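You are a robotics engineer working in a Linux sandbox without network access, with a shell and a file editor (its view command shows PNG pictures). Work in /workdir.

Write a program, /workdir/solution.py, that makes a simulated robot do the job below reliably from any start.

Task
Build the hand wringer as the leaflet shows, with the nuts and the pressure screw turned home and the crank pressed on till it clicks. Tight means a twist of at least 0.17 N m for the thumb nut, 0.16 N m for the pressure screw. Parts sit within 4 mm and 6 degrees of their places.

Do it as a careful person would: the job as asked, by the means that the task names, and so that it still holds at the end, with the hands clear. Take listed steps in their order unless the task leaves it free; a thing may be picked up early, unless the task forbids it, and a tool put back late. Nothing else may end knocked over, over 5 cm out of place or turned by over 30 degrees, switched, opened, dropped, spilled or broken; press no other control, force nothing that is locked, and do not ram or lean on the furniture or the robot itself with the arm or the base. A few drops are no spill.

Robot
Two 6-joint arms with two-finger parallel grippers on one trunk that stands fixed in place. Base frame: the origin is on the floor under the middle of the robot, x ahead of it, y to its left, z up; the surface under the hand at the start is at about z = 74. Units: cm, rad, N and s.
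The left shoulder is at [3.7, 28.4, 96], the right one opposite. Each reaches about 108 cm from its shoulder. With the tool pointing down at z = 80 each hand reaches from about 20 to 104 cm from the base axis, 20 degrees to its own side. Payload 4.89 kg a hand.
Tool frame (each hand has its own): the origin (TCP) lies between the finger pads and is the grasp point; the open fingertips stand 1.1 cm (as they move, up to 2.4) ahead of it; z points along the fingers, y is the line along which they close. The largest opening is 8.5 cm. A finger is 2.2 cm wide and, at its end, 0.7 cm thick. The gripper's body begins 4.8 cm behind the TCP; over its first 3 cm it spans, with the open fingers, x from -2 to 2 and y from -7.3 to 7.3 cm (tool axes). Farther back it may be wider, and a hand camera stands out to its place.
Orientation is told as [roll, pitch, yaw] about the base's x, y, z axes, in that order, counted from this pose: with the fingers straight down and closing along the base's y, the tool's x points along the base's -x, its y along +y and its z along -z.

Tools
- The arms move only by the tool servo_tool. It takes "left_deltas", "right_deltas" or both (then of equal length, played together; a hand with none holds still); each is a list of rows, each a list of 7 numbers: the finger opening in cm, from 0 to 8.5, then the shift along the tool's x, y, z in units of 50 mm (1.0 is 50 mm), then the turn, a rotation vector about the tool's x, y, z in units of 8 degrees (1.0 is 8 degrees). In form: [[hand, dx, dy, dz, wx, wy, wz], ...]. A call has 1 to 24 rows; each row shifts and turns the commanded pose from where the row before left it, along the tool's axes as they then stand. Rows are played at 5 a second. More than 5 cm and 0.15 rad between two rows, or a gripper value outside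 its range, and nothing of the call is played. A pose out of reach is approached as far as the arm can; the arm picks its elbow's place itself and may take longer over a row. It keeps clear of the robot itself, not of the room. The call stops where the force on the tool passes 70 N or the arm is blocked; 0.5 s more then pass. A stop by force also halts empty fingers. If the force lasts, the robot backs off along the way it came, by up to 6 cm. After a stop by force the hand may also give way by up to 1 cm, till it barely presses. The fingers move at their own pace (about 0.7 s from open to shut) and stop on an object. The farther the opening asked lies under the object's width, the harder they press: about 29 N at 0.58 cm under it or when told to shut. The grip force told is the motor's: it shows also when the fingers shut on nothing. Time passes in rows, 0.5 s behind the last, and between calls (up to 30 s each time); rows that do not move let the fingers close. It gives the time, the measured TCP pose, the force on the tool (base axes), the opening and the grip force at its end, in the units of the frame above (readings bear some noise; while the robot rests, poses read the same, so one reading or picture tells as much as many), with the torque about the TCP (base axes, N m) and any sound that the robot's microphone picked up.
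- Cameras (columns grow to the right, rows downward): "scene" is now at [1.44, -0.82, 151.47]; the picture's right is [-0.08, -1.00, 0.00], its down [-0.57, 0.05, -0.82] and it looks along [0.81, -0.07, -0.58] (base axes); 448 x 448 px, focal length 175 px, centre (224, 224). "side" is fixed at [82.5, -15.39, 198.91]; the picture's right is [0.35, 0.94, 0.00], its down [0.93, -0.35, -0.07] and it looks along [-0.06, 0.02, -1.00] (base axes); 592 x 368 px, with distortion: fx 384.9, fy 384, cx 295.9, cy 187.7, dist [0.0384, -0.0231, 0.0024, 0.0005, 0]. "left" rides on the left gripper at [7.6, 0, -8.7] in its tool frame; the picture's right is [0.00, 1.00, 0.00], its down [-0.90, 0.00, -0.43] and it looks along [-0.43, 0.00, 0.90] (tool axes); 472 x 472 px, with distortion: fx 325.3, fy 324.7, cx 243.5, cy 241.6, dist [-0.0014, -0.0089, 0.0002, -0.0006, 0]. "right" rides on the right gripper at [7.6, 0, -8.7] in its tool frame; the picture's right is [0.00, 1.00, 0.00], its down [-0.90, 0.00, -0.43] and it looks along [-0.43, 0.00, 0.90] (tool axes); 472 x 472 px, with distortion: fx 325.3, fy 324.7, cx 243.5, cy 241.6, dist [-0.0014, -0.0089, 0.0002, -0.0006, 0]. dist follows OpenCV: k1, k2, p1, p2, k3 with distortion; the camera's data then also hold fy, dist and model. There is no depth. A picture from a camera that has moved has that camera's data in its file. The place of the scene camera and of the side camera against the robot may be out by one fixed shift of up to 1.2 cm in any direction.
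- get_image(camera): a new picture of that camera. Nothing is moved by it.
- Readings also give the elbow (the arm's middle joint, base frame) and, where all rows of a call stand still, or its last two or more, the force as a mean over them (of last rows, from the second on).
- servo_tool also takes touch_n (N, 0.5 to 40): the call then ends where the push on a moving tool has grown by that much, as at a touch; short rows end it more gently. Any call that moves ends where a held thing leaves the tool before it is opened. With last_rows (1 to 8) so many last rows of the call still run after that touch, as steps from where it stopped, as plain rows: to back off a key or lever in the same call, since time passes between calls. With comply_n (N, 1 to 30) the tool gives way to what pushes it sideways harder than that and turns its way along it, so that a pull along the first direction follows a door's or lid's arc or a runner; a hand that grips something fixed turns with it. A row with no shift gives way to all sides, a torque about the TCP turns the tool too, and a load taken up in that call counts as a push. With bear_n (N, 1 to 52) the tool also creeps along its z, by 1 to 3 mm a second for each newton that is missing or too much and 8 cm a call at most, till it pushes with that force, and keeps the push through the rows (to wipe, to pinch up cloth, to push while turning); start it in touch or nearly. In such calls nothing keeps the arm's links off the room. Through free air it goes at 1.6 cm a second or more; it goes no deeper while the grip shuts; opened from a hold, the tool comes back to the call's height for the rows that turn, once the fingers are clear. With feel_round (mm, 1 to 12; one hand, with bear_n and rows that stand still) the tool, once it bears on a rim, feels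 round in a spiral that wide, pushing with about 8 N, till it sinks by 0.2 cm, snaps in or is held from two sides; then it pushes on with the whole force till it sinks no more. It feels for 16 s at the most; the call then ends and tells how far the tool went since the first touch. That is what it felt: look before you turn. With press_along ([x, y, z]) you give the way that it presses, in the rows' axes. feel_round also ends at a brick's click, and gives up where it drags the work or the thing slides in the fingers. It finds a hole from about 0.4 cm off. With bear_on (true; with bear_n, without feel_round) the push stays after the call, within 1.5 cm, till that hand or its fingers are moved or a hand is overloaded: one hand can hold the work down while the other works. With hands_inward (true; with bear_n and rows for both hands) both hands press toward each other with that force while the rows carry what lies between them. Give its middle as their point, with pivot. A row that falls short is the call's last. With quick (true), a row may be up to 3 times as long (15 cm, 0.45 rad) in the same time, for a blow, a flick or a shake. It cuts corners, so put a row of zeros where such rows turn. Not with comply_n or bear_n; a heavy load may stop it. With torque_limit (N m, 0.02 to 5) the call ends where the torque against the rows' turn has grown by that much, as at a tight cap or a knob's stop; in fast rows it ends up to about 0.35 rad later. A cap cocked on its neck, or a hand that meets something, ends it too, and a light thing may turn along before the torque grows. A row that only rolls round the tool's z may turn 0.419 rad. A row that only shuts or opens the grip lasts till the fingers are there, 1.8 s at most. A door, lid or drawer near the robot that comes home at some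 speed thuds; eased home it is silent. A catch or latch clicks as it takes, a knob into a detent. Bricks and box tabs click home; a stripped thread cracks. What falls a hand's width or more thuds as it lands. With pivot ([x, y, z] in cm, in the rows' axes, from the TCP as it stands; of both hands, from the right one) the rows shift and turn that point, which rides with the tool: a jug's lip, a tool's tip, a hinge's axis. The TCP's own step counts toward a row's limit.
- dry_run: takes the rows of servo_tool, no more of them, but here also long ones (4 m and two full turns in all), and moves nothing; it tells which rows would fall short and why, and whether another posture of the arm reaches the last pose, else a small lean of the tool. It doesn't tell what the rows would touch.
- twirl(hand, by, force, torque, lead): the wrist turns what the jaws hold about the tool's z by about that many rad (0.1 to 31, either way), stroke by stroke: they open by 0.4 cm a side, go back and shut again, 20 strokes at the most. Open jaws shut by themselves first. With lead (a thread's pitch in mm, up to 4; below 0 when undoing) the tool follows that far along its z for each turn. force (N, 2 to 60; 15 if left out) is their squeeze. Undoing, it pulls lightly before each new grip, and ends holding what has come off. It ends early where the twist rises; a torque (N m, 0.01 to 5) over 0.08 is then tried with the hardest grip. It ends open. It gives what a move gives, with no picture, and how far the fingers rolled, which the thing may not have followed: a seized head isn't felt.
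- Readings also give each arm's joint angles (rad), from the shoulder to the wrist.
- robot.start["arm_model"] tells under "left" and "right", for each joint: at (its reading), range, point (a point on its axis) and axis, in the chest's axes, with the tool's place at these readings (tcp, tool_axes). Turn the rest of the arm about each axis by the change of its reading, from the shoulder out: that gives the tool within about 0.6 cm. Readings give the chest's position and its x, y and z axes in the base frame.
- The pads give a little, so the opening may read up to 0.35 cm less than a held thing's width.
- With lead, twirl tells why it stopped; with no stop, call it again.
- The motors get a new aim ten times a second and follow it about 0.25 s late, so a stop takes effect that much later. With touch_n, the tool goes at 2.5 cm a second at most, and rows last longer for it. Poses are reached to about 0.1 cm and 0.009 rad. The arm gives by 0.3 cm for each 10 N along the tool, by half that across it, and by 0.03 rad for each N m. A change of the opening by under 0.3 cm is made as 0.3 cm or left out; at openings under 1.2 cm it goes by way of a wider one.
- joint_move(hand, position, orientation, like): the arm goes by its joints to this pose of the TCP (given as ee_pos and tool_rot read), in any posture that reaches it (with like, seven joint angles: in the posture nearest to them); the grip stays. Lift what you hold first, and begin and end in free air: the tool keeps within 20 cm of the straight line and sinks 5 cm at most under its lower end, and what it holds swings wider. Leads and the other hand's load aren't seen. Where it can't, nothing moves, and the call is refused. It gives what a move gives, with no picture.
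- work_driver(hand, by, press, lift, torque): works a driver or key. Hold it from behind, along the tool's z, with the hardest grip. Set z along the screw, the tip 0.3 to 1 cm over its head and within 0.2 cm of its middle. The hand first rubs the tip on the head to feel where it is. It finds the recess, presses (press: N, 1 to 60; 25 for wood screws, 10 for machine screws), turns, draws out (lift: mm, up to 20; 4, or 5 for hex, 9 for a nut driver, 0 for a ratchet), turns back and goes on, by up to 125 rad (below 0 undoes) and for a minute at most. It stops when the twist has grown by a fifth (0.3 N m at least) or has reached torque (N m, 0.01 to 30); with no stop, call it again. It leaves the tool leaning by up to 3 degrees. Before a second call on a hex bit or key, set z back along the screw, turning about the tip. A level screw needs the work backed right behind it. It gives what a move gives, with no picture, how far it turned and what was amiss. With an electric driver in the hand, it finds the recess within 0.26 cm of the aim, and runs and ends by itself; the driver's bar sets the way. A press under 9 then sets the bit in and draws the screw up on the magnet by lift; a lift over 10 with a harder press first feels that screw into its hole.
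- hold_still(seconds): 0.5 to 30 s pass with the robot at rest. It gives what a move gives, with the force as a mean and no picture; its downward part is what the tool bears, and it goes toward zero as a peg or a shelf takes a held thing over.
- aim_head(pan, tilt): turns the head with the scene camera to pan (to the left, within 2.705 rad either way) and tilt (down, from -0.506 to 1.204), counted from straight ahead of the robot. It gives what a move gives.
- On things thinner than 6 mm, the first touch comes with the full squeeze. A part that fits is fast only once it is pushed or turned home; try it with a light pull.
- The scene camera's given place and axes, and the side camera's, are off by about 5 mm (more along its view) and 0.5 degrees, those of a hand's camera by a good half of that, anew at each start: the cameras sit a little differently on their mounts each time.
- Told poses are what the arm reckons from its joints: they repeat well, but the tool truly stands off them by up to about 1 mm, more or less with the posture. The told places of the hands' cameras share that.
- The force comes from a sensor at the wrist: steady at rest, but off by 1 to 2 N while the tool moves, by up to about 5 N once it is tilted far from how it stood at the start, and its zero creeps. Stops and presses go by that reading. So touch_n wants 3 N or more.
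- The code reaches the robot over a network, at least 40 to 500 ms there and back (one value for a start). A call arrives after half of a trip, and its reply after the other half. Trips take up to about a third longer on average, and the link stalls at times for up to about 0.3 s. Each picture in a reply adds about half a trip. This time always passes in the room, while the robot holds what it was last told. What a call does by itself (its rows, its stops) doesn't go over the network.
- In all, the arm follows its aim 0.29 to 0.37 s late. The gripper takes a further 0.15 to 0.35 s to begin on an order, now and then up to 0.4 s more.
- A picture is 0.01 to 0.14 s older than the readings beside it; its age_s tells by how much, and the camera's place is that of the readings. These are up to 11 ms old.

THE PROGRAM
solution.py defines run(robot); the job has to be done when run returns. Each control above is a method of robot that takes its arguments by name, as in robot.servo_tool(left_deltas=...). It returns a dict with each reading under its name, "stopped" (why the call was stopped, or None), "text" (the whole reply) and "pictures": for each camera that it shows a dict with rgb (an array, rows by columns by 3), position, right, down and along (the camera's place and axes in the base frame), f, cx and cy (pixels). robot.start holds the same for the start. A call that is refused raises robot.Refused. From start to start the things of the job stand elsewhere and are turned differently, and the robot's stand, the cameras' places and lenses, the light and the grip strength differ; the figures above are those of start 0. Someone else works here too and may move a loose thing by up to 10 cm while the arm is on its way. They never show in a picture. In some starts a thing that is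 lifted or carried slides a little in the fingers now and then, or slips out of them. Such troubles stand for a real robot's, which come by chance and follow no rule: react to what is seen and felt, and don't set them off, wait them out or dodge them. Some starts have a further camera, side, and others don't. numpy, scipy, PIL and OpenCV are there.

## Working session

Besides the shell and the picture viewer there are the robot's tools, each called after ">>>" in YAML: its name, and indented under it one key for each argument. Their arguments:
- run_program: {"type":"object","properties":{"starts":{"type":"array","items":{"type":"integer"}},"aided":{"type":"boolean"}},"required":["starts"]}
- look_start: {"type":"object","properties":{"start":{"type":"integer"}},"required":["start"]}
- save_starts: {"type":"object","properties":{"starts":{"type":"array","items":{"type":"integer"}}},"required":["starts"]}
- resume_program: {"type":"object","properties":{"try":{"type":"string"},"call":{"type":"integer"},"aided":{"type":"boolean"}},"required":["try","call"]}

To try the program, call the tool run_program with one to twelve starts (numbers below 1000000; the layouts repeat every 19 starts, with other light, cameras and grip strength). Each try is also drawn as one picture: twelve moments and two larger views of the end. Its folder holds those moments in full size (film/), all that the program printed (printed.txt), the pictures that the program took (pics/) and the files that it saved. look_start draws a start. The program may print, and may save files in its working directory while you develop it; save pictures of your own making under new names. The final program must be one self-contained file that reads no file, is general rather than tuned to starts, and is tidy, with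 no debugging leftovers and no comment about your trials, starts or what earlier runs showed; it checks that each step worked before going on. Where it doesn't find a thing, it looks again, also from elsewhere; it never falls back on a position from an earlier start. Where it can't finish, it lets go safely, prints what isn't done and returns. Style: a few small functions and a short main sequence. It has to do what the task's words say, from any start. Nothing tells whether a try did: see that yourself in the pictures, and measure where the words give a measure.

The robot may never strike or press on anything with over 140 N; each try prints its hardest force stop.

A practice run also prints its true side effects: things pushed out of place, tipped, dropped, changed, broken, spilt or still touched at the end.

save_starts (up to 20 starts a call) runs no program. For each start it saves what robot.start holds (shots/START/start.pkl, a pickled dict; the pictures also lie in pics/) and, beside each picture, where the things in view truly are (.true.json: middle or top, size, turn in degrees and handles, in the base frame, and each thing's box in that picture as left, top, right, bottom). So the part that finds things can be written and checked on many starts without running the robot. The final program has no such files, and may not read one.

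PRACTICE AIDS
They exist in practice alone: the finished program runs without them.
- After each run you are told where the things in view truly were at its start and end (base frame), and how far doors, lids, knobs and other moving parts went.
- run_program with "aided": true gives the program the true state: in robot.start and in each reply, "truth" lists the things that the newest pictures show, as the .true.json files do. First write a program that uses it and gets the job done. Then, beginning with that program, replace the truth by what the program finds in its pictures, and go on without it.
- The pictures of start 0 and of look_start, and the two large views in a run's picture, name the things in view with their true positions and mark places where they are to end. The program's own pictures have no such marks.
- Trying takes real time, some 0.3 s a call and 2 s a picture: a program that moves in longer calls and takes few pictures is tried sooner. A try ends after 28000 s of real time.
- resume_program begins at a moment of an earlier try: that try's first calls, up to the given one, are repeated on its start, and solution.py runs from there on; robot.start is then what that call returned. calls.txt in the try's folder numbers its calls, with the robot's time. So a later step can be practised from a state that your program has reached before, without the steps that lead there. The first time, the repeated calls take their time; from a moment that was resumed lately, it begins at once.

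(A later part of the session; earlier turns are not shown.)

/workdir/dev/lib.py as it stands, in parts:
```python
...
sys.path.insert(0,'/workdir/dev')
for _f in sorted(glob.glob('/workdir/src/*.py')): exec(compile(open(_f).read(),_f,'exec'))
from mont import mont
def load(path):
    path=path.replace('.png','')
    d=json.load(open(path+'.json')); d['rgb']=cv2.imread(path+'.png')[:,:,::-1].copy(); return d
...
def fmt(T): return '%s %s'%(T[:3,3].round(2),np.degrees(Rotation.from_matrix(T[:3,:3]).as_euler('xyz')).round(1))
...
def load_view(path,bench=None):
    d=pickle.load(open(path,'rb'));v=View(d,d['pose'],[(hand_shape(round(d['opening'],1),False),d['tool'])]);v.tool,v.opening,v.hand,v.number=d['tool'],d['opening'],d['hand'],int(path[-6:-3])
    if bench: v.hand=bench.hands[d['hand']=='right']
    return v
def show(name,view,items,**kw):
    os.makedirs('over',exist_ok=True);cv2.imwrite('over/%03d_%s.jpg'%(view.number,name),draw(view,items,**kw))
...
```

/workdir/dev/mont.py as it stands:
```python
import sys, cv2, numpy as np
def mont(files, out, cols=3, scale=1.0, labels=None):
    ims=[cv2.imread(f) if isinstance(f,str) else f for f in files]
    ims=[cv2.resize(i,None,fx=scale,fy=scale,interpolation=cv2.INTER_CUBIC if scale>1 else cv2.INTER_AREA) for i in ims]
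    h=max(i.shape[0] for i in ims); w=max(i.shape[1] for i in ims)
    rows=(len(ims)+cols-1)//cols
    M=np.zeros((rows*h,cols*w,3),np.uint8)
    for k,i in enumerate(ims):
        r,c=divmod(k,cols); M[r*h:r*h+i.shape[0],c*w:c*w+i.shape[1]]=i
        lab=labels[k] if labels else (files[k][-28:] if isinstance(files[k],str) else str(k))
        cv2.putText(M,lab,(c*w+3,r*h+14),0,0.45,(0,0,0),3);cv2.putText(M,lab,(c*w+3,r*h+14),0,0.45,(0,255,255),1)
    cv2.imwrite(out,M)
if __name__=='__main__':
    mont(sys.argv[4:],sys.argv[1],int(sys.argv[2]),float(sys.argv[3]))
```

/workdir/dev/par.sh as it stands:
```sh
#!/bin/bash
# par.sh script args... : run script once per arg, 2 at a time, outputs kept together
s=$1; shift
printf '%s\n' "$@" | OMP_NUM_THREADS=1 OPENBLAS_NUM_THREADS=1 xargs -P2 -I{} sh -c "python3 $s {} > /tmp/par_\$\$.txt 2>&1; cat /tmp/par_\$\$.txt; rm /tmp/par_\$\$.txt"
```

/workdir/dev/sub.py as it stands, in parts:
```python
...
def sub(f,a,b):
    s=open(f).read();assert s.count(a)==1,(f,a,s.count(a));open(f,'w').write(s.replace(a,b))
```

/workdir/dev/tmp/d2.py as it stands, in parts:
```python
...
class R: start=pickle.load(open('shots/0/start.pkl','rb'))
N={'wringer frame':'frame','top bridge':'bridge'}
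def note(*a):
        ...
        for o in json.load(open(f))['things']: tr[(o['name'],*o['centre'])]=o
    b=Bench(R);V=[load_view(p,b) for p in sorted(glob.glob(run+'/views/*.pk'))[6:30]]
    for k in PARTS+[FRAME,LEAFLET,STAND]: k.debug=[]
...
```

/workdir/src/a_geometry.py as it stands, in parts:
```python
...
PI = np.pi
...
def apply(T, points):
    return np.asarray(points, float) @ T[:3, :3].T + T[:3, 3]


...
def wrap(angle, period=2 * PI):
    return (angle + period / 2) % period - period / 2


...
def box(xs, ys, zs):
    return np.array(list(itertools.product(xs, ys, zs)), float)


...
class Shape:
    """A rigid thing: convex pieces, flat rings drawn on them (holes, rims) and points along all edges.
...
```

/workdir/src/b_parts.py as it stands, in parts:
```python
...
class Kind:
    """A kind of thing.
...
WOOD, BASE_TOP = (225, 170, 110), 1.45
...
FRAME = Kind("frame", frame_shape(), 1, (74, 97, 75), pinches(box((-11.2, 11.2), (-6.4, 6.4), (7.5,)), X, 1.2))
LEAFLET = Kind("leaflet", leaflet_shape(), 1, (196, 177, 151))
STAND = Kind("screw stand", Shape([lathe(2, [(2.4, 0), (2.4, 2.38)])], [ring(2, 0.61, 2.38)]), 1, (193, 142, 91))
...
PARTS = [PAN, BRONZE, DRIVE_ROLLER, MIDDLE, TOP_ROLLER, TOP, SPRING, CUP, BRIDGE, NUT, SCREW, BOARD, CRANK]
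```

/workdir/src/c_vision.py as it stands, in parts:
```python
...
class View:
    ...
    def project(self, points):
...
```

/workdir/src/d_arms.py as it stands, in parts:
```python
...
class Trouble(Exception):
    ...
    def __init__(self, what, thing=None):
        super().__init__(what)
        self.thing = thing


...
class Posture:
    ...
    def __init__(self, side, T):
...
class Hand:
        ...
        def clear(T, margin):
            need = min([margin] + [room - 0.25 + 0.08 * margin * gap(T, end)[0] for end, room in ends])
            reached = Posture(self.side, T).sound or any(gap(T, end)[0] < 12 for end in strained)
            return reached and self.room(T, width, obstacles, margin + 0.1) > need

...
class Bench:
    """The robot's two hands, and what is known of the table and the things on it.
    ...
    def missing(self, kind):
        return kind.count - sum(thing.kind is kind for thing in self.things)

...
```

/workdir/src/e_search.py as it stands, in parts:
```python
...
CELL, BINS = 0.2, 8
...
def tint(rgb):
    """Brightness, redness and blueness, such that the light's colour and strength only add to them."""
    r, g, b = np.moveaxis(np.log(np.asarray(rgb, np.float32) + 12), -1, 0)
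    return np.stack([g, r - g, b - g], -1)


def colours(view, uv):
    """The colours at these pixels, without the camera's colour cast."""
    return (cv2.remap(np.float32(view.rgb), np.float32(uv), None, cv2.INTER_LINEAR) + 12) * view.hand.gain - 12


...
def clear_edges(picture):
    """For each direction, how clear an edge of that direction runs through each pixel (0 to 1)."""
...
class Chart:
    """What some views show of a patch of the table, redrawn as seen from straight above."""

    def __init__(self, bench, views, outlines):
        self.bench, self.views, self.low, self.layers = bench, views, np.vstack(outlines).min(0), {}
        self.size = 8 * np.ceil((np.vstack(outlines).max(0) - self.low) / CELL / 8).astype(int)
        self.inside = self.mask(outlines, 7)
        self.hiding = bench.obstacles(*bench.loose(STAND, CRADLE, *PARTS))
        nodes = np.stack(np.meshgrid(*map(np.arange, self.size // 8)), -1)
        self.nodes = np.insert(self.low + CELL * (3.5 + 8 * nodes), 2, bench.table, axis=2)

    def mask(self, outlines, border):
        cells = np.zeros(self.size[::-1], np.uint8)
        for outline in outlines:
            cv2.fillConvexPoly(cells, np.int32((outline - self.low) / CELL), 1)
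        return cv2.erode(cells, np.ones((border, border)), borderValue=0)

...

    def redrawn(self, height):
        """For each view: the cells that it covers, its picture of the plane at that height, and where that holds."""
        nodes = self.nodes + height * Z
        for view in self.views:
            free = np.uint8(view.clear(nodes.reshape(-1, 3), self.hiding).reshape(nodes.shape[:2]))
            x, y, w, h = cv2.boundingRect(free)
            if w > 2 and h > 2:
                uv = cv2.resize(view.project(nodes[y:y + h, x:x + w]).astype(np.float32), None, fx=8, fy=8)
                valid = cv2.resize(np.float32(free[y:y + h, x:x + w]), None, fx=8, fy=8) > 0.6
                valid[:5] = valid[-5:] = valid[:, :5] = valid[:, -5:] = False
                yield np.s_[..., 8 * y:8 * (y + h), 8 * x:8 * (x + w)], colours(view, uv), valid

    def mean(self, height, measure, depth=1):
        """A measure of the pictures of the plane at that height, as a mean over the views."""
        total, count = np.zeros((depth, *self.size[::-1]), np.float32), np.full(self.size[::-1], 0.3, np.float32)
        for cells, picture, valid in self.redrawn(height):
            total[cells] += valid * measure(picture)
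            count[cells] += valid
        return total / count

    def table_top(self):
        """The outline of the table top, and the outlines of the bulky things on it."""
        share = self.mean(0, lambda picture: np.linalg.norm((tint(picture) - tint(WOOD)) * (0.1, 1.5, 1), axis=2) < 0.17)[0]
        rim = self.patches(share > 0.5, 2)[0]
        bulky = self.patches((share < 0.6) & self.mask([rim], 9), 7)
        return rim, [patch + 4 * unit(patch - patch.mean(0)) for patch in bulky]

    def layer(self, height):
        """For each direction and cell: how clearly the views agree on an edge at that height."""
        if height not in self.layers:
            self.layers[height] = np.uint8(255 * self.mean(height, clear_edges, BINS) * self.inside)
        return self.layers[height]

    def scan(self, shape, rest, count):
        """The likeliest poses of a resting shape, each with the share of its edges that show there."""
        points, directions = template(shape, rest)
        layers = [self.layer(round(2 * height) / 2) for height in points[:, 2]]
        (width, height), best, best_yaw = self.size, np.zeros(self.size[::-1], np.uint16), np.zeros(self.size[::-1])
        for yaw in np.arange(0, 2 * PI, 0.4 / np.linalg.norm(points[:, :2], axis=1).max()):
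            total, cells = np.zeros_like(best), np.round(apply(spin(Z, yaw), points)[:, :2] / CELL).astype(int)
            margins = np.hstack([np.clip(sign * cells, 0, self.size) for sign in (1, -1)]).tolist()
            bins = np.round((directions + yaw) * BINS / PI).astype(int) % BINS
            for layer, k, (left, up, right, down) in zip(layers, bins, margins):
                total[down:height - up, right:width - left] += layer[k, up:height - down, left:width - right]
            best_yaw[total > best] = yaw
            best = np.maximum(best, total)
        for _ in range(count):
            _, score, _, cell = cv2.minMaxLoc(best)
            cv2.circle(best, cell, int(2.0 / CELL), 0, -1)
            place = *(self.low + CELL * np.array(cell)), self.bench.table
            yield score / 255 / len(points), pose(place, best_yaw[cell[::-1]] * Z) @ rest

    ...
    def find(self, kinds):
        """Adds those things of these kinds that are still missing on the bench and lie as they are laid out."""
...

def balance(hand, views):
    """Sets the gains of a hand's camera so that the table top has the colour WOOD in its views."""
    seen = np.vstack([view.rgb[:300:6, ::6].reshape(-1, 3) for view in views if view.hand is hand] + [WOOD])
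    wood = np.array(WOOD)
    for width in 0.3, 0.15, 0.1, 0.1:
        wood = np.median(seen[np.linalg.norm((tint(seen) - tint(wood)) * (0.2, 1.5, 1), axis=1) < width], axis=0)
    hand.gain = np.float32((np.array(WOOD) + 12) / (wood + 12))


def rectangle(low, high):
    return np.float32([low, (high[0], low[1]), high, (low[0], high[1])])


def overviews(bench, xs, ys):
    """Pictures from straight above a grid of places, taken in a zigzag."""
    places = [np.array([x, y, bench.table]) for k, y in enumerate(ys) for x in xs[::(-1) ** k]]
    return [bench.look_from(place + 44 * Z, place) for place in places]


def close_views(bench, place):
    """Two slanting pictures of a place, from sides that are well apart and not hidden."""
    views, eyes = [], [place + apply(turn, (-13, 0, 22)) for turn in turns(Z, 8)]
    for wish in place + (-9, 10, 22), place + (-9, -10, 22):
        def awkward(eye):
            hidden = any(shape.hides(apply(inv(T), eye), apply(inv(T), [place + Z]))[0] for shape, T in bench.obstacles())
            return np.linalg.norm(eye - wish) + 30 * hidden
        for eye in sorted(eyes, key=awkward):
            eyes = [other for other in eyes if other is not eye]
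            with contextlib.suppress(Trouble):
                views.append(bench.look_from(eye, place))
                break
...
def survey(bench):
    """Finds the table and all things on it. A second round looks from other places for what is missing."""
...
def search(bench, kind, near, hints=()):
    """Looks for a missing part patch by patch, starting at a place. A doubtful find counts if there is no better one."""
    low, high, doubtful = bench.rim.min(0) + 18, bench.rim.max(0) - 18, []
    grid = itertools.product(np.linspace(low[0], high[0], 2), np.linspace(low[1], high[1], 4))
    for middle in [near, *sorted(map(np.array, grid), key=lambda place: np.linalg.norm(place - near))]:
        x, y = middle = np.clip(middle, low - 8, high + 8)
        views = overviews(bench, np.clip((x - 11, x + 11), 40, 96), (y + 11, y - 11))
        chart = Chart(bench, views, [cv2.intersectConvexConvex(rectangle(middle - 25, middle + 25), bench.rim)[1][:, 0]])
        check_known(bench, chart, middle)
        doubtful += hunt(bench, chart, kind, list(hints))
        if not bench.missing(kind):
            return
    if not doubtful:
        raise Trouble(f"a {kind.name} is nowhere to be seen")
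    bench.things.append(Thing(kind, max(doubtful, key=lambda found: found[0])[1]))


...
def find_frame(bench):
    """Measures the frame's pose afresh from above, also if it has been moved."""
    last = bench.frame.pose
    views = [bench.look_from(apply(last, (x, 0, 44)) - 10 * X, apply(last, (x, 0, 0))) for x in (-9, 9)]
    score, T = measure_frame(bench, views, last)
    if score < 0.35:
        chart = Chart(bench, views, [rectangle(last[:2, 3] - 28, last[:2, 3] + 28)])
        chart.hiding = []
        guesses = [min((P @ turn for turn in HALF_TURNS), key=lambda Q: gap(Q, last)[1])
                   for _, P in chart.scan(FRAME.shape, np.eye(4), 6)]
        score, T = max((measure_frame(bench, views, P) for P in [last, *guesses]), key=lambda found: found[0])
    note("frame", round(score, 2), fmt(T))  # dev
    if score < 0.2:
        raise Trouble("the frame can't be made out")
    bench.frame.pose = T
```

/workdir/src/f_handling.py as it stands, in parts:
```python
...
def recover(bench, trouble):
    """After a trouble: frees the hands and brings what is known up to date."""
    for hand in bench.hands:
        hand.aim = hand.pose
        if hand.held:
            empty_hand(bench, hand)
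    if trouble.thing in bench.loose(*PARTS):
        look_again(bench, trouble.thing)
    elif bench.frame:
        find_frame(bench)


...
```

```bash
cd /workdir; cat dev/mock.py; cat dev/sub.py; cat dev/lg.sh; cat dev/tmp/sv.py; cat dev/tmp/pokes.py
```

```text
"kinematic mock: plans the whole job on a surveyed layout"
exec(open('/workdir/dev/lib.py').read())
import copy,types,traceback
V='-v' in sys.argv
class Mock:
    class Refused(Exception): pass
    def __init__(s):
        s.start=pickle.load(open('/workdir/shots/0/start.pkl','rb'));s.T={n:pose((42,58*k,110),.3*k*Z)@DOWN for n,k in (('left',1),('right',-1))};s.open={'left':8.5,'right':8.5};s.block={'left':0,'right':0};s.t=0;s.calls=0;s.pics=0
        s.start.update(s.reply())
    def reply(s,**kw):
        r=dict(stopped=None,time_s=round(s.t,1));s.calls+=1
        for n,T in s.T.items():
            r[n+'_ee_pos']=T[:3,3];r[n+'_tool_rot']=Rotation.from_matrix((T@inv(DOWN))[:3,:3]).as_euler('xyz');r[n+'_opening']=max(s.open[n],s.block[n])
            r[n+'_wrist_force']=r[n+'_torque']=np.zeros(3);r[n+'_grasp_force']=0
        return {**r,**kw}
    def servo_tool(s,left_deltas=None,right_deltas=None,**o):
        for n,rows in (('left',left_deltas),('right',right_deltas)):
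            for r in rows or ():
                d,w=np.array(r[1:4])*5,np.radians(np.array(r[4:])*8)
                roll=np.abs(d).max()<1e-6 and np.abs(w[:2]).max()<1e-6
                assert 0<=r[0]<=8.5 and np.linalg.norm(d)<=5 and np.linalg.norm(w)<=(.419 if roll else .15),r
                s.T[n]=s.T[n]@pose(d,w);s.open[n]=r[0];check(n)
        assert 1<=len(left_deltas or right_deltas)<=24
        s.t+=.2*len(left_deltas or right_deltas)+.9;return s.reply()
    def twirl(s,hand,**k): s.t+=160;s.open[hand]=3.2;return s.reply(**{'stopped':'twist','fingers rolled':37})
def check(n):
    h=B.hands[n=='right'];T=R.T[n];P=Posture(h.side,T)
    if not P.sound: WORST.append((-9,STEP,n,'unsound',round(P.stretch,1),round(P.roll,2)))
    if not FAST and 'within' not in STEP:
        for t in B.things:
            if t is not h.held:
                c=clearance([(hand_shape(round(max(R.open[n],R.block[n]),1)),T)],[(t.shape,B.place_of(t))],.1)
                if c<-.25 and t is not BUSY[0]: WORST.append((round(c,2),STEP,n,t.kind.name))
def note(*a):
    if V and a[0] in ('carry','poke','crank released at','stopover','frame plan'): print('  ',*a)
    elif a[0]=='stopover': print('   stop',a[1],a[3],end=';')
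    elif a[0]=='frame plan' and a[1]!=a[3]: print('   frame',a[1].split(']')[0],a[3].split(']')[0],a[4])
    elif a[0]=='crank released at': print('   crank',a[1].split('[')[2].split()[0])
log=show=truth=save=lambda *a,**k:None
def look(self):
    R.t+=1.5;R.pics+=1;return types.SimpleNamespace(tool=self.pose,opening=self.width)
Hand.look=look
def sight(bench,thing,views,spread): return types.SimpleNamespace(pose=bench.place_of(thing),score=.6,end_score=.6,evidence=99,step=np.zeros(6))
def sight_held(hand,view): hand.held.pose=hand.pose@hand.hold;return True
Fit=lambda *a,**k:types.SimpleNamespace(step=np.zeros(6),score=1)
def find_frame(bench): pass
def look_again(bench,t): pass
_close=close_on
def close_on(hand,take,grip,thing,way=-Z):
    BUSY[0]=thing;R.block[hand.name]=span(grip.width,grip.skew)-.15;_close(hand,take,grip,thing,way)
_lg=let_go
def let_go(hand,*a,**k):
    _lg(hand,*a,**k);R.block[hand.name]=0
def press(hand,goal,way,limit,done):
    hand.move(goal,1);B.reply['heard']='snap';return 0
_pb=push_bearing
def push_bearing(b,t,s): BUSY[0]=t;_pb(b,t,s)
_wind=wind;_ss=screw_stroke
def screw_stroke(b,h,sc,slow):
    R.block[h.name]=5.2;_ss(b,h,sc,slow);R.block[h.name]=0;return sc.seat[2,3]<18.5
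_bring=bring
def bring(*a,**k):
    h,s=_bring(*a,**k);B.reply['stopped']='touch';return h,s
def plot(B,title):
    im=np.full((330,560,3),255,np.uint8);px=lambda p:np.int32(np.c_[(60-p[:,1])*3.8,(120-p[:,0])*3.8])
    cv2.polylines(im,[px(B.rim)],True,(150,150,150))
    for t in B.things:
        if t.seat is None:
            c=px(apply(t.pose,t.shape.corners));cv2.polylines(im,[cv2.convexHull(c)],True,(0,0,0) if t.kind not in (NUT,SCREW,CRANK) else (0,0,255));cv2.putText(im,t.kind.name.split()[-1][:3],tuple(c.mean(0).astype(int)),0,.35,(200,0,0))
    cv2.putText(im,title,(5,15),0,.5,(0,0,0));return im
K={k.name:k for k in globals().values() if isinstance(k,Kind)}
FAST='-f' in sys.argv
for s in [int(a) for a in sys.argv[1:] if a[0]!='-']:
    R=Mock();B=Bench(R);th,B.rim=pickle.load(open('/workdir/dev/tmp/lay_%d.pk'%s,'rb'))[:2]
    B.things=[Thing(K[n],T) for n,T in th];B.frame=B.loose(FRAME)[0];WORST=[];BUSY=[None]
    for t in B.loose(SCREW):
        if abs(t.pose[2,2])<.5: t.pose=t.pose@BAR_DOWN[int(os.environ.get('ROLL',0))]
    yaw=np.radians([o['yaw'] for o in json.load(open(glob.glob('/workdir/shots/%d/pics/*scene.true.json'%s)[0]))['things'] if 'frame' in o['name']][0])
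    if abs(wrap(yaw_of(B.frame.pose)-yaw))>1: B.frame.pose=B.frame.pose@spin(Z,PI)
    print('layout',s);t0=time.time()
    for STEP,step,*args in STEPS[3:]+[('end',clear_hands)]:
        t1=time.time();R.block={'left':0,'right':0}
        try: globals()[step.__name__](B,*args)
        except Trouble as e:
            print('   FAIL',STEP,e);cv2.imwrite('/workdir/dev/tmp/fail_%d.png'%s,plot(B,'%d %s'%(s,STEP)))
            pickle.dump(([(t.kind.name,t.pose,t.seat) for t in B.things],B.rim),open('/workdir/dev/tmp/fail_%d.pk'%s,'wb'));break
        except Exception: traceback.print_exc(file=sys.stdout);break
        if time.time()-t1>15: print('   slow',STEP,round(time.time()-t1))
    seen=set()
    for w in sorted(WORST):
        if w[1:4] not in seen: seen.add(w[1:4]);print('   hit',w)
    print('   sim',round(R.t),'calls',R.calls,'pics',R.pics,'cpu',round(time.time()-t0))
A,B,C,D,E,F,G,H,I=sorted(__import__('glob').glob('/workdir/src/*.py'))
def sub(f,a,b):
    s=open(f).read();assert s.count(a)==1,(f,a,s.count(a));open(f,'w').write(s.replace(a,b))
#!/bin/bash
# lg.sh run_start from to [width] [keepT]: compact log; from/to are line numbers or /patterns/
T='s/ T \[[^]]*\]//'; [ -n "$5" ] && T=''
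sed -n "$2,$3p" /workdir/runs/$1/log.txt | grep -v "  view" | sed "s/ rows//; s/err \[[^]]*\]//; s/{.touch_n.: /t/; s/  */ /g; s/\[ /[/g; s/ \]/]/g; s/stopped in row/STOP/; s/(right hand): //; s/(left hand): //; s/the force on the tool changed[^{]*/touch/; s/, .stopped in.*//; s/{.stopped in.*//; s/np.float64//g; $T" | cut -c1-${4:-170}
"sv.py out run n n n: montage of views (rotated)"
import sys,pickle,cv2,numpy as np
sys.path.insert(0,'/workdir/dev')
from mont import mont
ims=[]
for a in sys.argv[2:]:
    if not a.isdigit(): run=a;continue
    d=pickle.load(open('/workdir/runs/%s/views/%03d.pk'%(run,int(a)),'rb'))
    im=cv2.rotate(d['rgb'][:,:,::-1].copy(),cv2.ROTATE_180);cv2.putText(im,a,(5,20),0,.6,(255,255,255),2);ims.append(im)
n=min(3,len(ims));ims+=[ims[0]*0]*(-len(ims)%n)
cv2.imwrite(sys.argv[1],np.vstack([np.hstack(ims[k:k+n]) for k in range(0,len(ims),n)]))
import re,glob,sys,numpy as np
for d in sorted(glob.glob('/workdir/runs/0%s*'%sys.argv[1])):
    try: L=open(d+'/log.txt').read().splitlines()
    except: continue
    out=[];i=0;name=''
    for i,l in enumerate(L):
        if l.startswith('====='): name=l.split()[2][:3]
        if l.startswith('poke'):
            rows=[];j=i+1;ok='?'
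            while j<len(L) and not L[j].startswith(('=== saved','TROUBLE','poke')):
                if L[j].startswith('   press'):
                    F=np.array(re.findall(r'\[([^\]]*)\]',L[j])[0].split(),float);o=float(re.findall(r'open ([\d.]+)',L[j-1])[0]);rows.append((float(L[j].split()[1]),*F,o))
                j+=1
            if not rows: continue
            r=np.array(rows);m=r[r[:,0]>.5]
            if not len(m): m=r
            out.append('%s%s %d/%d l%d o%.1f-%.1f'%('!!' if j<len(L) and L[j].startswith('TROUBLE') else '',name,np.median(m[:,3]),m[:,3].max(),np.hypot(m[:,1],m[:,2]).max(),m[:,4].min(),m[:,4].max()))
    print(d[-11:],' | '.join(out))
```

```bash
cd /workdir; cat > dev/tmp/rims.py <<'E'
exec(open('/workdir/dev/lib.py').read())
for f in sorted(glob.glob('runs/0[23]*/state_2.pk')+glob.glob('runs/02[45]*/state_3.pk')):
    d=pickle.load(open(f,'rb'));r=d['rim']
    if r is None: continue
    (cx,cy),(w,h),a=cv2.minAreaRect(np.float32(r))
    if w>h: w,h,a=h,w,a-90
    print(f[5:18],'%.1f %.1f  %.1f x %.1f  %.1f'%(cx,cy,w,h,wrap(a,180)),np.round(d.get('gains',[[0],[0]])[0],2),np.round(d.get('gains',[[0],[0]])[1],2),len(glob.glob(f[:f.rindex('/')]+'/views/*')))
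E
python3 dev/tmp/rims.py | awk '!s[$1]++'; cat shots/0/pics/*scene.true.json | head -c 1500
```

```text
024_start0/st 94.0 -12.3  72.0 x 135.0  0.1 [0] [0] 31
024_start1/st 74.0 1.3  72.0 x 132.2  0.0 [0] [0] 31
024_start10/s 94.1 -8.7  72.2 x 132.6  0.0 [0] [0] 31
024_start3/st 88.8 -18.6  71.8 x 132.8  -0.1 [0] [0] 31
024_start4/st 88.9 -41.5  71.8 x 86.6  0.0 [0] [0] 59
024_start5/st 74.2 -8.7  72.0 x 132.6  0.0 [0] [0] 31
024_start6/st 74.1 -18.8  72.2 x 132.4  0.0 [0] [0] 31
024_start7/st 79.3 1.2  72.2 x 132.4  0.0 [0] [0] 31
024_start8/st 74.0 -18.9  72.0 x 132.2  0.0 [0] [0] 31
024_start9/st 79.0 1.2  72.0 x 132.4  0.0 [0] [0] 31
025_start11/s 79.0 -13.5  71.9 x 132.6  -0.1 [0] [0] 31
025_start12/s 89.0 -18.2  72.0 x 133.2  0.0 [0] [0] 31
025_start13/s 84.2 -18.6  72.0 x 132.8  0.0 [0] [0] 31
025_start14/s 94.2 -8.6  72.1 x 133.2  -0.1 [0] [0] 31
025_start15/s 88.9 -13.3  72.0 x 133.0  0.1 [0] [0] 31
025_start16/s 84.0 -13.5  71.9 x 132.6  0.1 [0] [0] 31
025_start17/s 89.1 -3.9  72.0 x 132.2  -0.1 [0] [0] 31
025_start18/s 74.1 1.2  71.8 x 132.0  0.0 [0] [0] 31
025_start2/st 78.9 -18.4  71.8 x 132.8  0.0 [0] [0] 31
026_start0/st 94.0 -13.4  72.0 x 132.8  0.0 [1.04 1.01 0.96] [1.12 1.06 1.02] 103
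026_start1/st 74.0 1.3  71.9 x 132.2  0.1 [1.08 1.02 0.96] [1.09 1.05 0.98] 109
026_start15/s 88.9 -13.7  71.8 x 132.2  0.0 [1.05 1.05 1.05] [1.28 1.21 1.18] 110
026_start2/st 79.0 -18.6  72.1 x 132.6  -0.2 [0.94 0.98 0.98] [1.03 1.02 0.97] 116
026_start6/st 74.0 -18.7  72.0 x 132.6  0.0 [1.1  1.07 1.09] [1.08 1.05 1.06] 116
026_start8/st 74.1 -18.7  71.8 x 132.6  0.0 [1.1  1.1  1.12] [0.94 0.94 0.97] 127
027_start1/st 74.0 1.3  72.0 x 132.2  0.1 [1.09 1.03 0.97] [1.1  1.05 0.98] 38
028_start0/st 94.0 -13.5  72.0 x 132.6  0.0 [1.04 1.01 0.97] [1.13 1.07 1.03] 60
028_start10/s 93.9 -8.7  71.9 x 132.6  -0.2 [1.08 1.04 1.  ] [1.11 1.08 1.07] 67
028_start14/s 94.2 -8.9  72.1 x 132.6  -0.1 [0.99 0.98 0.99] [1.06 1.04 1.04] 71
028_start15/s 88.9 -13.7  71.8 x 132.2  0.0 [1.03 1.03 1.04] [1.3  1.23 1.2 ] 88
028_start4/st 89.0 -18.7  71.9 x 132.3  -0.1 [1.16 1.2  1.24] [1.16 1.08 1.06] 48
028_start6/st 74.2 -18.6  72.2 x 132.8  -0.1 [1.1  1.08 1.1 ] [1.08 1.05 1.06] 48
029_start10/s 93.9 -8.7  71.8 x 132.6  -0.2 [1.08 1.04 1.01] [1.11 1.08 1.07] 194
029_start11/s 79.0 -13.5  71.8 x 132.6  -0.1 [1.12 1.12 1.15] [1.14 1.16 1.2 ] 441
029_start12/s 89.0 -18.1  71.9 x 133.5  -0.1 [1.18 1.12 1.08] [1.11 1.11 1.1 ] 167
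029_start13/s 84.2 -18.4  72.0 x 132.8  0.0 [1.15 1.12 1.11] [0.97 0.96 0.98] 126
029_start14/s 94.2 -8.9  72.1 x 132.6  -0.1 [0.99 0.97 0.98] [1.06 1.04 1.04] 149
029_start16/s 84.0 -13.5  71.9 x 132.6  0.1 [1.09 1.06 1.07] [1.01 0.99 1.03] 143
029_start17/s 89.0 -3.9  71.9 x 132.2  -0.1 [1.   0.99 1.  ] [1.23 1.12 1.1 ] 142
029_start3/st 88.8 -18.5  71.8 x 133.0  -0.1 [1.16 1.14 1.14] [1.11 1.1  1.09] 132
029_start4/st 89.0 -18.7  71.9 x 132.3  -0.1 [1.16 1.19 1.24] [1.17 1.08 1.07] 139
029_start5/st 74.2 -8.7  72.0 x 132.6  0.0 [1.22 1.17 1.21] [1.03 1.02 1.04] 139
029_start9/st 79.0 1.2  72.0 x 132.4  0.0 [1.16 1.12 1.11] [1.17 1.14 1.16] 380
031_start0/st 94.0 -13.5  72.0 x 132.6  0.0 [1.05 1.01 0.97] [1.13 1.07 1.03] 78
031_start1/st 74.0 1.3  72.0 x 132.2  0.1 [1.08 1.02 0.96] [1.1  1.05 0.98] 108
031_start16/s 84.0 -13.5  71.9 x 132.6  0.1 [1.09 1.06 1.07] [1.01 1.   1.03] 140
031_start17/s 89.1 -3.8  72.0 x 132.2  -0.1 [1. 1. 1.] [1.23 1.12 1.1 ] 193
031_start2/st 79.0 -18.7  72.1 x 132.4  -0.2 [0.94 0.98 0.98] [1.03 1.02 0.97] 112
031_start3/st 88.8 -18.8  71.8 x 132.4  -0.1 [1.17 1.14 1.14] [1.11 1.1  1.09] 84
031_start4/st 89.0 -18.7  71.9 x 132.3  -0.1 [1.16 1.2  1.26] [1.14 1.06 1.04] 193
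031_start5/st 74.2 -8.7  72.0 x 132.6  0.0 [1.21 1.17 1.2 ] [1.03 1.02 1.04] 117
031_start6/st 74.1 -18.8  72.2 x 132.4  0.0 [1.1  1.07 1.09] [1.08 1.05 1.06] 93
031_start7/st 79.2 1.3  72.0 x 132.6  0.0 [1.19 1.1  1.06] [1.09 1.08 1.09] 98
031_start8/st 74.1 -18.8  71.8 x 132.4  0.0 [1.1  1.1  1.12] [0.94 0.94 0.97] 131
031_start9/st 79.0 1.1  71.9 x 132.4  0.1 [1.16 1.13 1.11] [1.17 1.14 1.16] 103
032_start19/s 94.0 -13.0  72.0 x 134.0  -0.1 [1.01 1.02 1.  ] [1.04 1.01 0.95] 145
032_start21/s 79.0 -18.6  72.0 x 132.4  0.0 [1.17 1.18 1.22] [1.22 1.23 1.26] 122
032_start25/s 74.1 -18.7  72.1 x 132.2  0.1 [1.17 1.17 1.21] [1.12 1.11 1.15] 148
032_start26/s 79.0 1.3  72.0 x 132.2  0.0 [1.29 1.27 1.3 ] [1.2  1.23 1.28] 328
032_start27/s 74.2 -18.3  72.0 x 133.0  0.0 [1.18 1.1  1.1 ] [0.97 1.   1.05] 165
032_start29/s 94.0 -8.7  72.0 x 132.6  0.0 [1.04 1.02 1.01] [0.96 0.92 0.89] 71
032_start30/s 79.0 -13.5  71.9 x 132.4  0.2 [1.03 1.03 1.04] [1.09 0.99 0.97] 137
032_start33/s 94.0 -8.7  72.0 x 132.6  0.0 [0.98 0.95 1.  ] [0.98 0.97 1.01] 153
032_start34/s 99.9 -43.1  49.8 x 73.8  0.0 [1.22 1.4  1.26] [0.9  0.89 0.92] 129
032_start35/s 84.1 -13.8  72.2 x 132.8  -0.1 [1.   1.02 1.05] [1.03 1.05 1.09] 137
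032_start36/s 89.0 -3.8  72.0 x 132.0  0.0 [1.26 1.17 1.2 ] [1.19 1.1  1.05] 137
032_start37/s 74.0 1.2  72.0 x 132.0  0.0 [1.14 1.14 1.17] [1.09 1.1  1.14] 140
{"time_s": 0.0, "things": [{"name": "wringer frame", "centre": [87.9, -12.1, 84.9], "size": [27.0, 16.6, 21.8], "yaw": -91.0, "tilt": 0, "foot_top_z": [74.0, 95.8], "box": [210, 213, 253, 251]}, {"name": "drip pan", "centre": [71.1, -41.9, 74.9], "size": [17.0, 5.6, 1.8], "yaw": 5.0, "tilt": 0, "foot_top_z": [74.0, 75.8], "box": [274, 248, 296, 271]}, {"name": "bronze bearing", "centre": [73.0, -7.0, 74.9], "size": [2.9, 4.2, 1.8], "yaw": -173.0, "tilt": 0, "foot_top_z": [74.0, 75.8], "box": [221, 256, 229, 263]}, {"name": "bronze bearing", "centre": [65.8, -24.2, 74.9], "size": [2.9, 4.2, 1.8], "yaw": -106.0, "tilt": 0, "foot_top_z": [74.0, 75.8], "box": [254, 264, 260, 271]}, {"name": "middle bearing", "centre": [61.4, -5.5, 75.9], "size": [2.9, 4.2, 3.8], "yaw": -72.0, "tilt": 0, "foot_top_z": [74.0, 77.8], "box": [220, 269, 228, 281]}, {"name": "middle bearing", "centre": [61.9, 2.1, 75.9], "size": [2.9, 4.2, 3.8], "yaw": -150.0, "tilt": 0, "foot_top_z": [74.0, 77.8], "box": [205, 269, 215, 281]}, {"name": "top bearing", "centre": [72.2, -24.5, 75.1], "size": [2.9, 4.2, 2.2], "yaw": -142.0, "tilt": 0, "foot_top_z": [74.0, 76.2], "box": [250, 254, 259, 263]}, {"name": "top bearing", "centre": [68.6, -31.4, 75.1], "size": [2.9, 4.2, 2.2], "yaw": 71.0, "tilt": 0, "foot_top_z": [74.0, 76.2], "box": [265, 258, 271, 267]}, {"name": "drive roller", "centre": [80.9, 7.9, 76.7], "size": [3.8, 3.8, 28.7], "yaw": 92.0, "tilt": 90, "foot_top_z": [74.7, 78.6], "box": [196, 234, 203, 2
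```

```bash
cd /workdir; python3 dev/tmp/sv.py /tmp/a.png 032_start34 7 8 9 10 11 12 19 20 21; python3 -c "
import cv2
a=cv2.imread('/tmp/a.png');cv2.imwrite('/tmp/a.png',cv2.resize(a,None,fx=.6,fy=.6,interpolation=cv2.INTER_AREA))"
```

```text
(no output)
```

View /tmp/a.png

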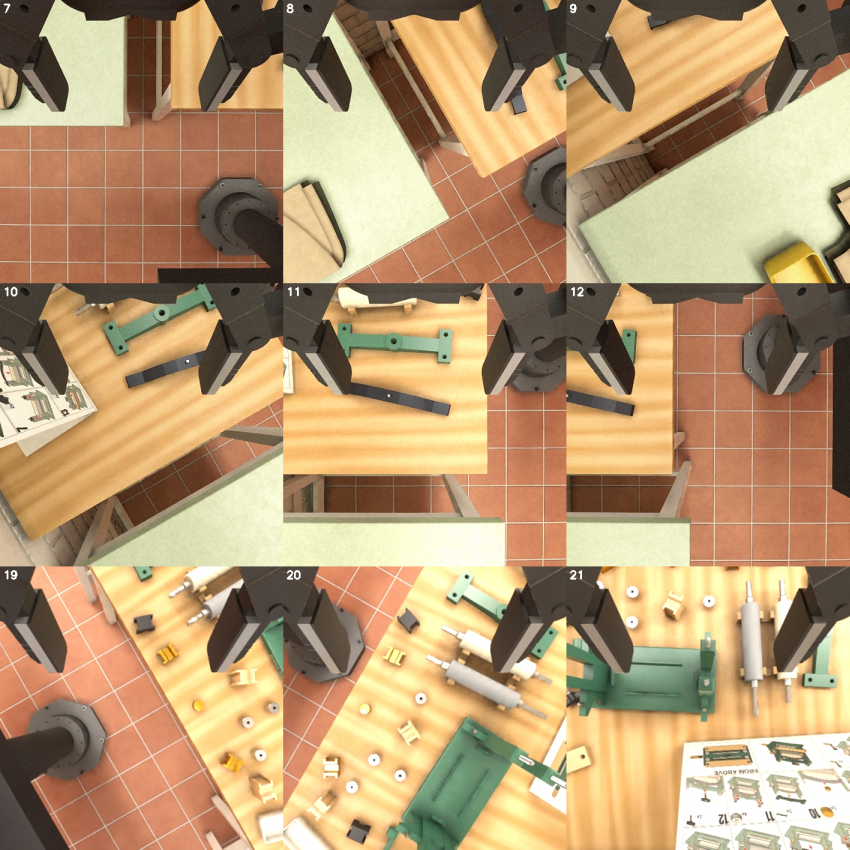

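```bash
cd /workdir; cp -r src src_bak_ctx9; cat > /tmp/e1.py <<'E'
exec(open('/workdir/dev/sub.py').read())
sub(B,'''LEAFLET = Kind(''','''TABLE_TOP = Shape([box((-36, 36), (-66, 66), (-3, 0))], step=1.0)
LEAFLET = Kind(''')
sub(E,'''    def __init__(self, bench, views, outlines):
        self.bench, self.views, self.low, self.layers = bench, views, np.vstack(outlines).min(0), {}
        self.size = 8 * np.ceil((np.vstack(outlines).max(0) - self.low) / CELL / 8).astype(int)
        self.inside = self.mask(outlines, 7)
''','''    def __init__(self, bench, views, outline):
        self.bench, self.views, self.low, self.layers = bench, views, outline.min(0), {}
        self.size = 8 * np.ceil((outline.max(0) - self.low) / CELL / 8).astype(int)
        patch = cv2.fillConvexPoly(np.zeros(self.size[::-1], np.uint8), np.int32((outline - self.low) / CELL), 1)
        self.inside = cv2.erode(patch, np.ones((7, 7)), borderValue=0)
''')
s=open(E).read()
a,b=s.index('    def mask(self'),s.index('    def redrawn(')
s=s[:a]+s[b:]
a,b=s.index('    def mean(self'),s.index('    def scan(')
s=s[:a]+'''    def layer(self, height):
        """For each direction and cell: how clearly the views agree on an edge at that height."""
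        if height not in self.layers:
            total, count = np.zeros((BINS, *self.size[::-1]), np.float32), np.full(self.size[::-1], 0.3, np.float32)
            for cells, picture, valid in self.redrawn(height):
                total[cells] += valid * clear_edges(picture)
                count[cells] += valid
            self.layers[height] = np.uint8(255 * total / count * self.inside)
        return self.layers[height]

'''+s[b:]
a,b=s.index('def balance('),s.index('def overviews(')
s=s[:a]+'''def rectangle(low, high):
    return np.float32([low, (high[0], low[1]), high, (low[0], high[1])])


def find_table(bench, views):
    """Finds the rim of the table, and sets the cameras' gains so that its top has the colour WOOD."""
    score, T = next(Chart(bench, views, rectangle((20, -110), (145, 110))).scan(TABLE_TOP, np.eye(4), 1, 0.2))
    note("table", round(score, 2), fmt(T))  # dev
    bench.rim = np.float32(apply(T, np.insert(rectangle(TABLE_TOP.low[:2], TABLE_TOP.high[:2]), 2, 0, axis=1))[:, :2])
    top = apply(T, box(np.arange(-34, 35), np.arange(-64, 65), (0,)))
    for hand in bench.hands:
        hand.gain = 1.0
        seen = np.vstack([colours(view, view.project(top[view.clear(top)])[None])[0]
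                          for view in views if view.hand is hand and view.clear(top).any()] + [WOOD])
        wood = np.median(seen, axis=0)
        for width in 0.2, 0.1, 0.1:
            wood = np.median(seen[np.linalg.norm((tint(seen) - tint(wood)) * (0.2, 1.5, 1), axis=1) < width], axis=0)
        hand.gain = np.float32((np.array(WOOD) + 12) / (wood + 12))


'''+s[b:]
open(E,'w').write(s)
sub(E,'''    def scan(self, shape, rest, count):
        """The likeliest poses of a resting shape, each with the share of its edges that show there."""''','''    def scan(self, shape, rest, count, swing=PI):
        """The likeliest poses of a resting shape, turned by up to `swing`, with the share of its edges that show."""''')
sub(E,'np.arange(0, 2 * PI, 0.4 /','np.arange(-swing, swing, 0.4 /')
sub(E,'''        for hand in bench.hands:
            balance(hand, views)
        bench.rim, bulky = Chart(bench, views, [rectangle((20, -110), (145, 110))]).table_top()
        Chart(bench, views, bulky or [bench.rim]).find([FRAME, LEAFLET])
        Chart(bench, views, [bench.rim]).find([STAND, *PARTS])
''','''        find_table(bench, views)
        for kinds in [FRAME, LEAFLET], [STAND, *PARTS]:
            Chart(bench, views, bench.rim).find(kinds)
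''')
sub(E,"Chart(bench, views, [cv2.intersectConvexConvex(rectangle(middle - 25, middle + 25), bench.rim)[1][:, 0]])","Chart(bench, views, cv2.intersectConvexConvex(rectangle(middle - 25, middle + 25), bench.rim)[1][:, 0])")
sub(E,"Chart(bench, views, [rectangle(last[:2, 3] - 28, last[:2, 3] + 28)])","Chart(bench, views, rectangle(last[:2, 3] - 28, last[:2, 3] + 28))")
E
python3 /tmp/e1.py
cat > dev/tmp/svy.py <<'E'
"offline survey on saved views: svy.py run"
exec(open('/workdir/dev/lib.py').read())
import types
run=sys.argv[1];s=int(run.split('start')[1])%19
R=types.SimpleNamespace(start=pickle.load(open('/workdir/shots/0/start.pkl','rb')));b=Bench(R)
V=[load_view('/workdir/runs/%s/views/%03d.pk'%(run,n),b) for n in range(7,31)]
rounds=[V,[]];used=[]
def overviews(bench,xs,ys): used.append(1);return rounds[len(used)-1]
L=[]
def note(*a): L.append(a)
t0=time.time()
try: survey(b)
except Trouble as e: print('TROUBLE',e)
N={'wringer frame':'frame','top bridge':'bridge'};tr={}
for f in glob.glob('/workdir/shots/%d/pics/*.true.json'%s):
    for o in json.load(open(f))['things']: tr[(o['name'],*o['centre'])]=o
K={k.name:k for k in globals().values() if isinstance(k,Kind)};out=[]
for o in tr.values():
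    n=N.get(o['name'],o['name'])
    if n not in K: continue
    e=min([np.linalg.norm(apply(t.pose,t.shape.centre)[:2]-o['centre'][:2]) for t in b.things if t.kind.name==n],default=99)
    if e>.45: out.append('%s %.1f'%(n,e))
m=[(a[1],L[k-1][1]) for k,a in enumerate(L) if a[0]=='   merit']
print(run,[a[1:] for a in L if a[0]=='table'][0],[h.gain.round(2).tolist() for h in b.hands].__str__().replace('00000','')[:0],*[np.round(np.float64(h.gain),2) for h in b.hands],out,'MISS',[k.name for k in K.values() if b.missing(k)],[(float(x),n) for x,n in sorted(m)[:2]],'cpu',round(time.time()-t0))
E
dev/par.sh dev/tmp/svy.py 032_start34 032_start26 032_start29 032_start19
```

```text
032_start34 (0.62, '[ 88.8 -14.   74. ] [ 0.   0.  -0.1]')  [1.01 0.99 1.01] [0.89 0.87 0.88] [] MISS [] [(0.3, 'middle bearing'), (0.34, 'feed board')] cpu 31
032_start26 (0.65, '[78.8  1.  74. ] [ 0.   0.  -0.1]')  [1.28 1.26 1.28] [1.2  1.23 1.28] [] MISS [] [(0.38, 'frame'), (0.4, 'drive roller')] cpu 34
032_start29 (0.57, '[94. -9. 74.] [ 0.   0.  -0.1]')  [1.04 1.01 0.99] [0.95 0.91 0.87] [] MISS [] [(0.43, 'top bearing'), (0.44, 'middle bearing')] cpu 30
032_start19 (0.54, '[ 93.8 -14.   74. ] [ 0.   0.  -0.1]')  [0.99 0.99 0.97] [1.05 1.01 0.96] [] MISS [] [(0.39, 'drive roller'), (0.41, 'bronze bearing')] cpu 28
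```

```bash
cd /workdir; sed -i "s#^for _f in sorted(glob.glob('/workdir/src/\*.py'))#for _f in sorted(glob.glob(os.environ.get('SRC','/workdir/src')+'/*.py'))#" dev/lib.py; head -5 dev/lib.py; rm -rf /tmp/snap; cp -r src /tmp/snap; (SRC=/tmp/snap nohup dev/par.sh dev/tmp/svy.py $(cd runs; ls -d 024_* 025_* 032_start{21,25,27,30,33,35,36,37}) > /tmp/svy.txt 2>&1 &) ; python3 dev/tmp/pokes.py 32; grep -h "hollow" runs/03*/log.txt | tr '\n' ' '
```

```text
"loads src/*.py into this namespace + dev helpers"
import glob,json,sys,pickle,time,os
sys.path.insert(0,'/workdir/dev')
for _f in sorted(glob.glob(os.environ.get('SRC','/workdir/src')+'/*.py')): exec(compile(open(_f).read(),_f,'exec'))
from mont import mont
032_start19 bro 23/24 l1 o2.4-2.4 | bro 24/25 l1 o2.4-2.4 | mid 27/27 l2 o2.4-2.4 | mid 14/15 l1 o2.4-2.4 | top 26/27 l2 o2.4-2.5 | top 18/19 l1 o2.4-2.4
032_start21 bro 11/11 l1 o2.4-2.4 | bro 13/14 l2 o2.4-2.4 | mid 23/23 l3 o2.4-2.4 | mid 20/21 l1 o2.4-2.4 | top 25/27 l2 o2.4-2.4 | top 20/21 l1 o2.4-2.4
032_start25 bro 20/20 l4 o2.4-2.4 | !!bro 27/68 l15 o2.1-2.9 | !!bro 35/62 l18 o2.4-3.0 | bro 21/21 l4 o2.4-2.4 | mid 17/18 l4 o2.4-2.4 | mid 19/19 l3 o2.4-2.4 | top 24/24 l4 o2.4-2.4 | top 16/17 l3 o2.4-2.5
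032_start26 bro 16/16 l1 o2.4-2.4 | !!bro 20/29 l4 o2.4-2.7 | !!bro 11/23 l3 o2.4-2.5 | bro 14/20 l1 o2.4-2.4 | mid 12/13 l1 o2.4-2.4 | mid 17/17 l3 o2.4-2.4 | top 19/20 l2 o2.4-2.4 | top 11/12 l0 o2.4-2.4
032_start27 bro 12/13 l1 o2.4-2.4 | !!bro 17/43 l4 o2.2-2.4 | !!bro 19/20 l3 o2.4-2.5 | bro 20/20 l4 o2.3-2.4 | mid 24/25 l6 o2.4-2.5 | !!mid 9/19 l0 o2.1-2.5 | !!mid 19/50 l2 o2.3-2.4 | !!mid 20/50 l3 o2.4-2.5 | !!mid 21/52 l4 o2.4-2.5 | !!mid 19/52 l3 o2.3-2.4 | !!mid 20/52 l3 o2.4-2.5 | mid 27/50 l5 o2.3-2.4 | top 17/17 l3 o2.4-2.4 | top 19/20 l5 o2.4-2.4
032_start29 
032_start30 !!bro 13/53 l8 o2.0-2.4 | bro 12/13 l3 o2.4-2.4 | bro 21/21 l2 o2.4-2.4 | mid 19/19 l1 o2.4-2.4 | mid 23/24 l2 o2.4-2.4 | top 14/15 l1 o2.4-2.4 | top 20/20 l1 o2.4-2.4
032_start33 bro 20/21 l2 o2.4-2.4 | bro 17/18 l1 o2.4-2.4 | mid 17/18 l1 o2.4-2.4 | mid 27/27 l5 o2.4-2.4 | top 26/27 l3 o2.4-2.4 | top 28/30 l3 o2.4-2.5
032_start34 
032_start35 bro 16/17 l2 o2.4-2.4 | bro 18/19 l2 o2.4-2.4 | mid 19/20 l2 o2.4-2.4 | mid 16/17 l2 o2.4-2.4 | top 24/25 l2 o2.4-2.4 | top 26/27 l2 o2.4-2.4
032_start36 bro 23/23 l1 o2.4-2.4 | bro 27/28 l2 o2.4-2.4 | mid 13/13 l1 o2.4-2.4 | mid 22/22 l2 o2.4-2.4 | top 21/21 l3 o2.4-2.4 | top 12/13 l1 o2.4-2.4
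032_start37 bro 20/20 l1 o2.4-2.4 | bro 19/20 l1 o2.4-2.4 | mid 14/14 l4 o2.4-2.4 | !!mid 27/52 l6 o2.0-2.5 | mid 22/23 l3 o2.3-2.4 | top 25/26 l4 o2.2-2.4 | top 18/19 l2 o2.4-2.4
hollow 0.16 hollow 0.09 hollow 0.08 hollow 0.02 hollow 0.23 
```

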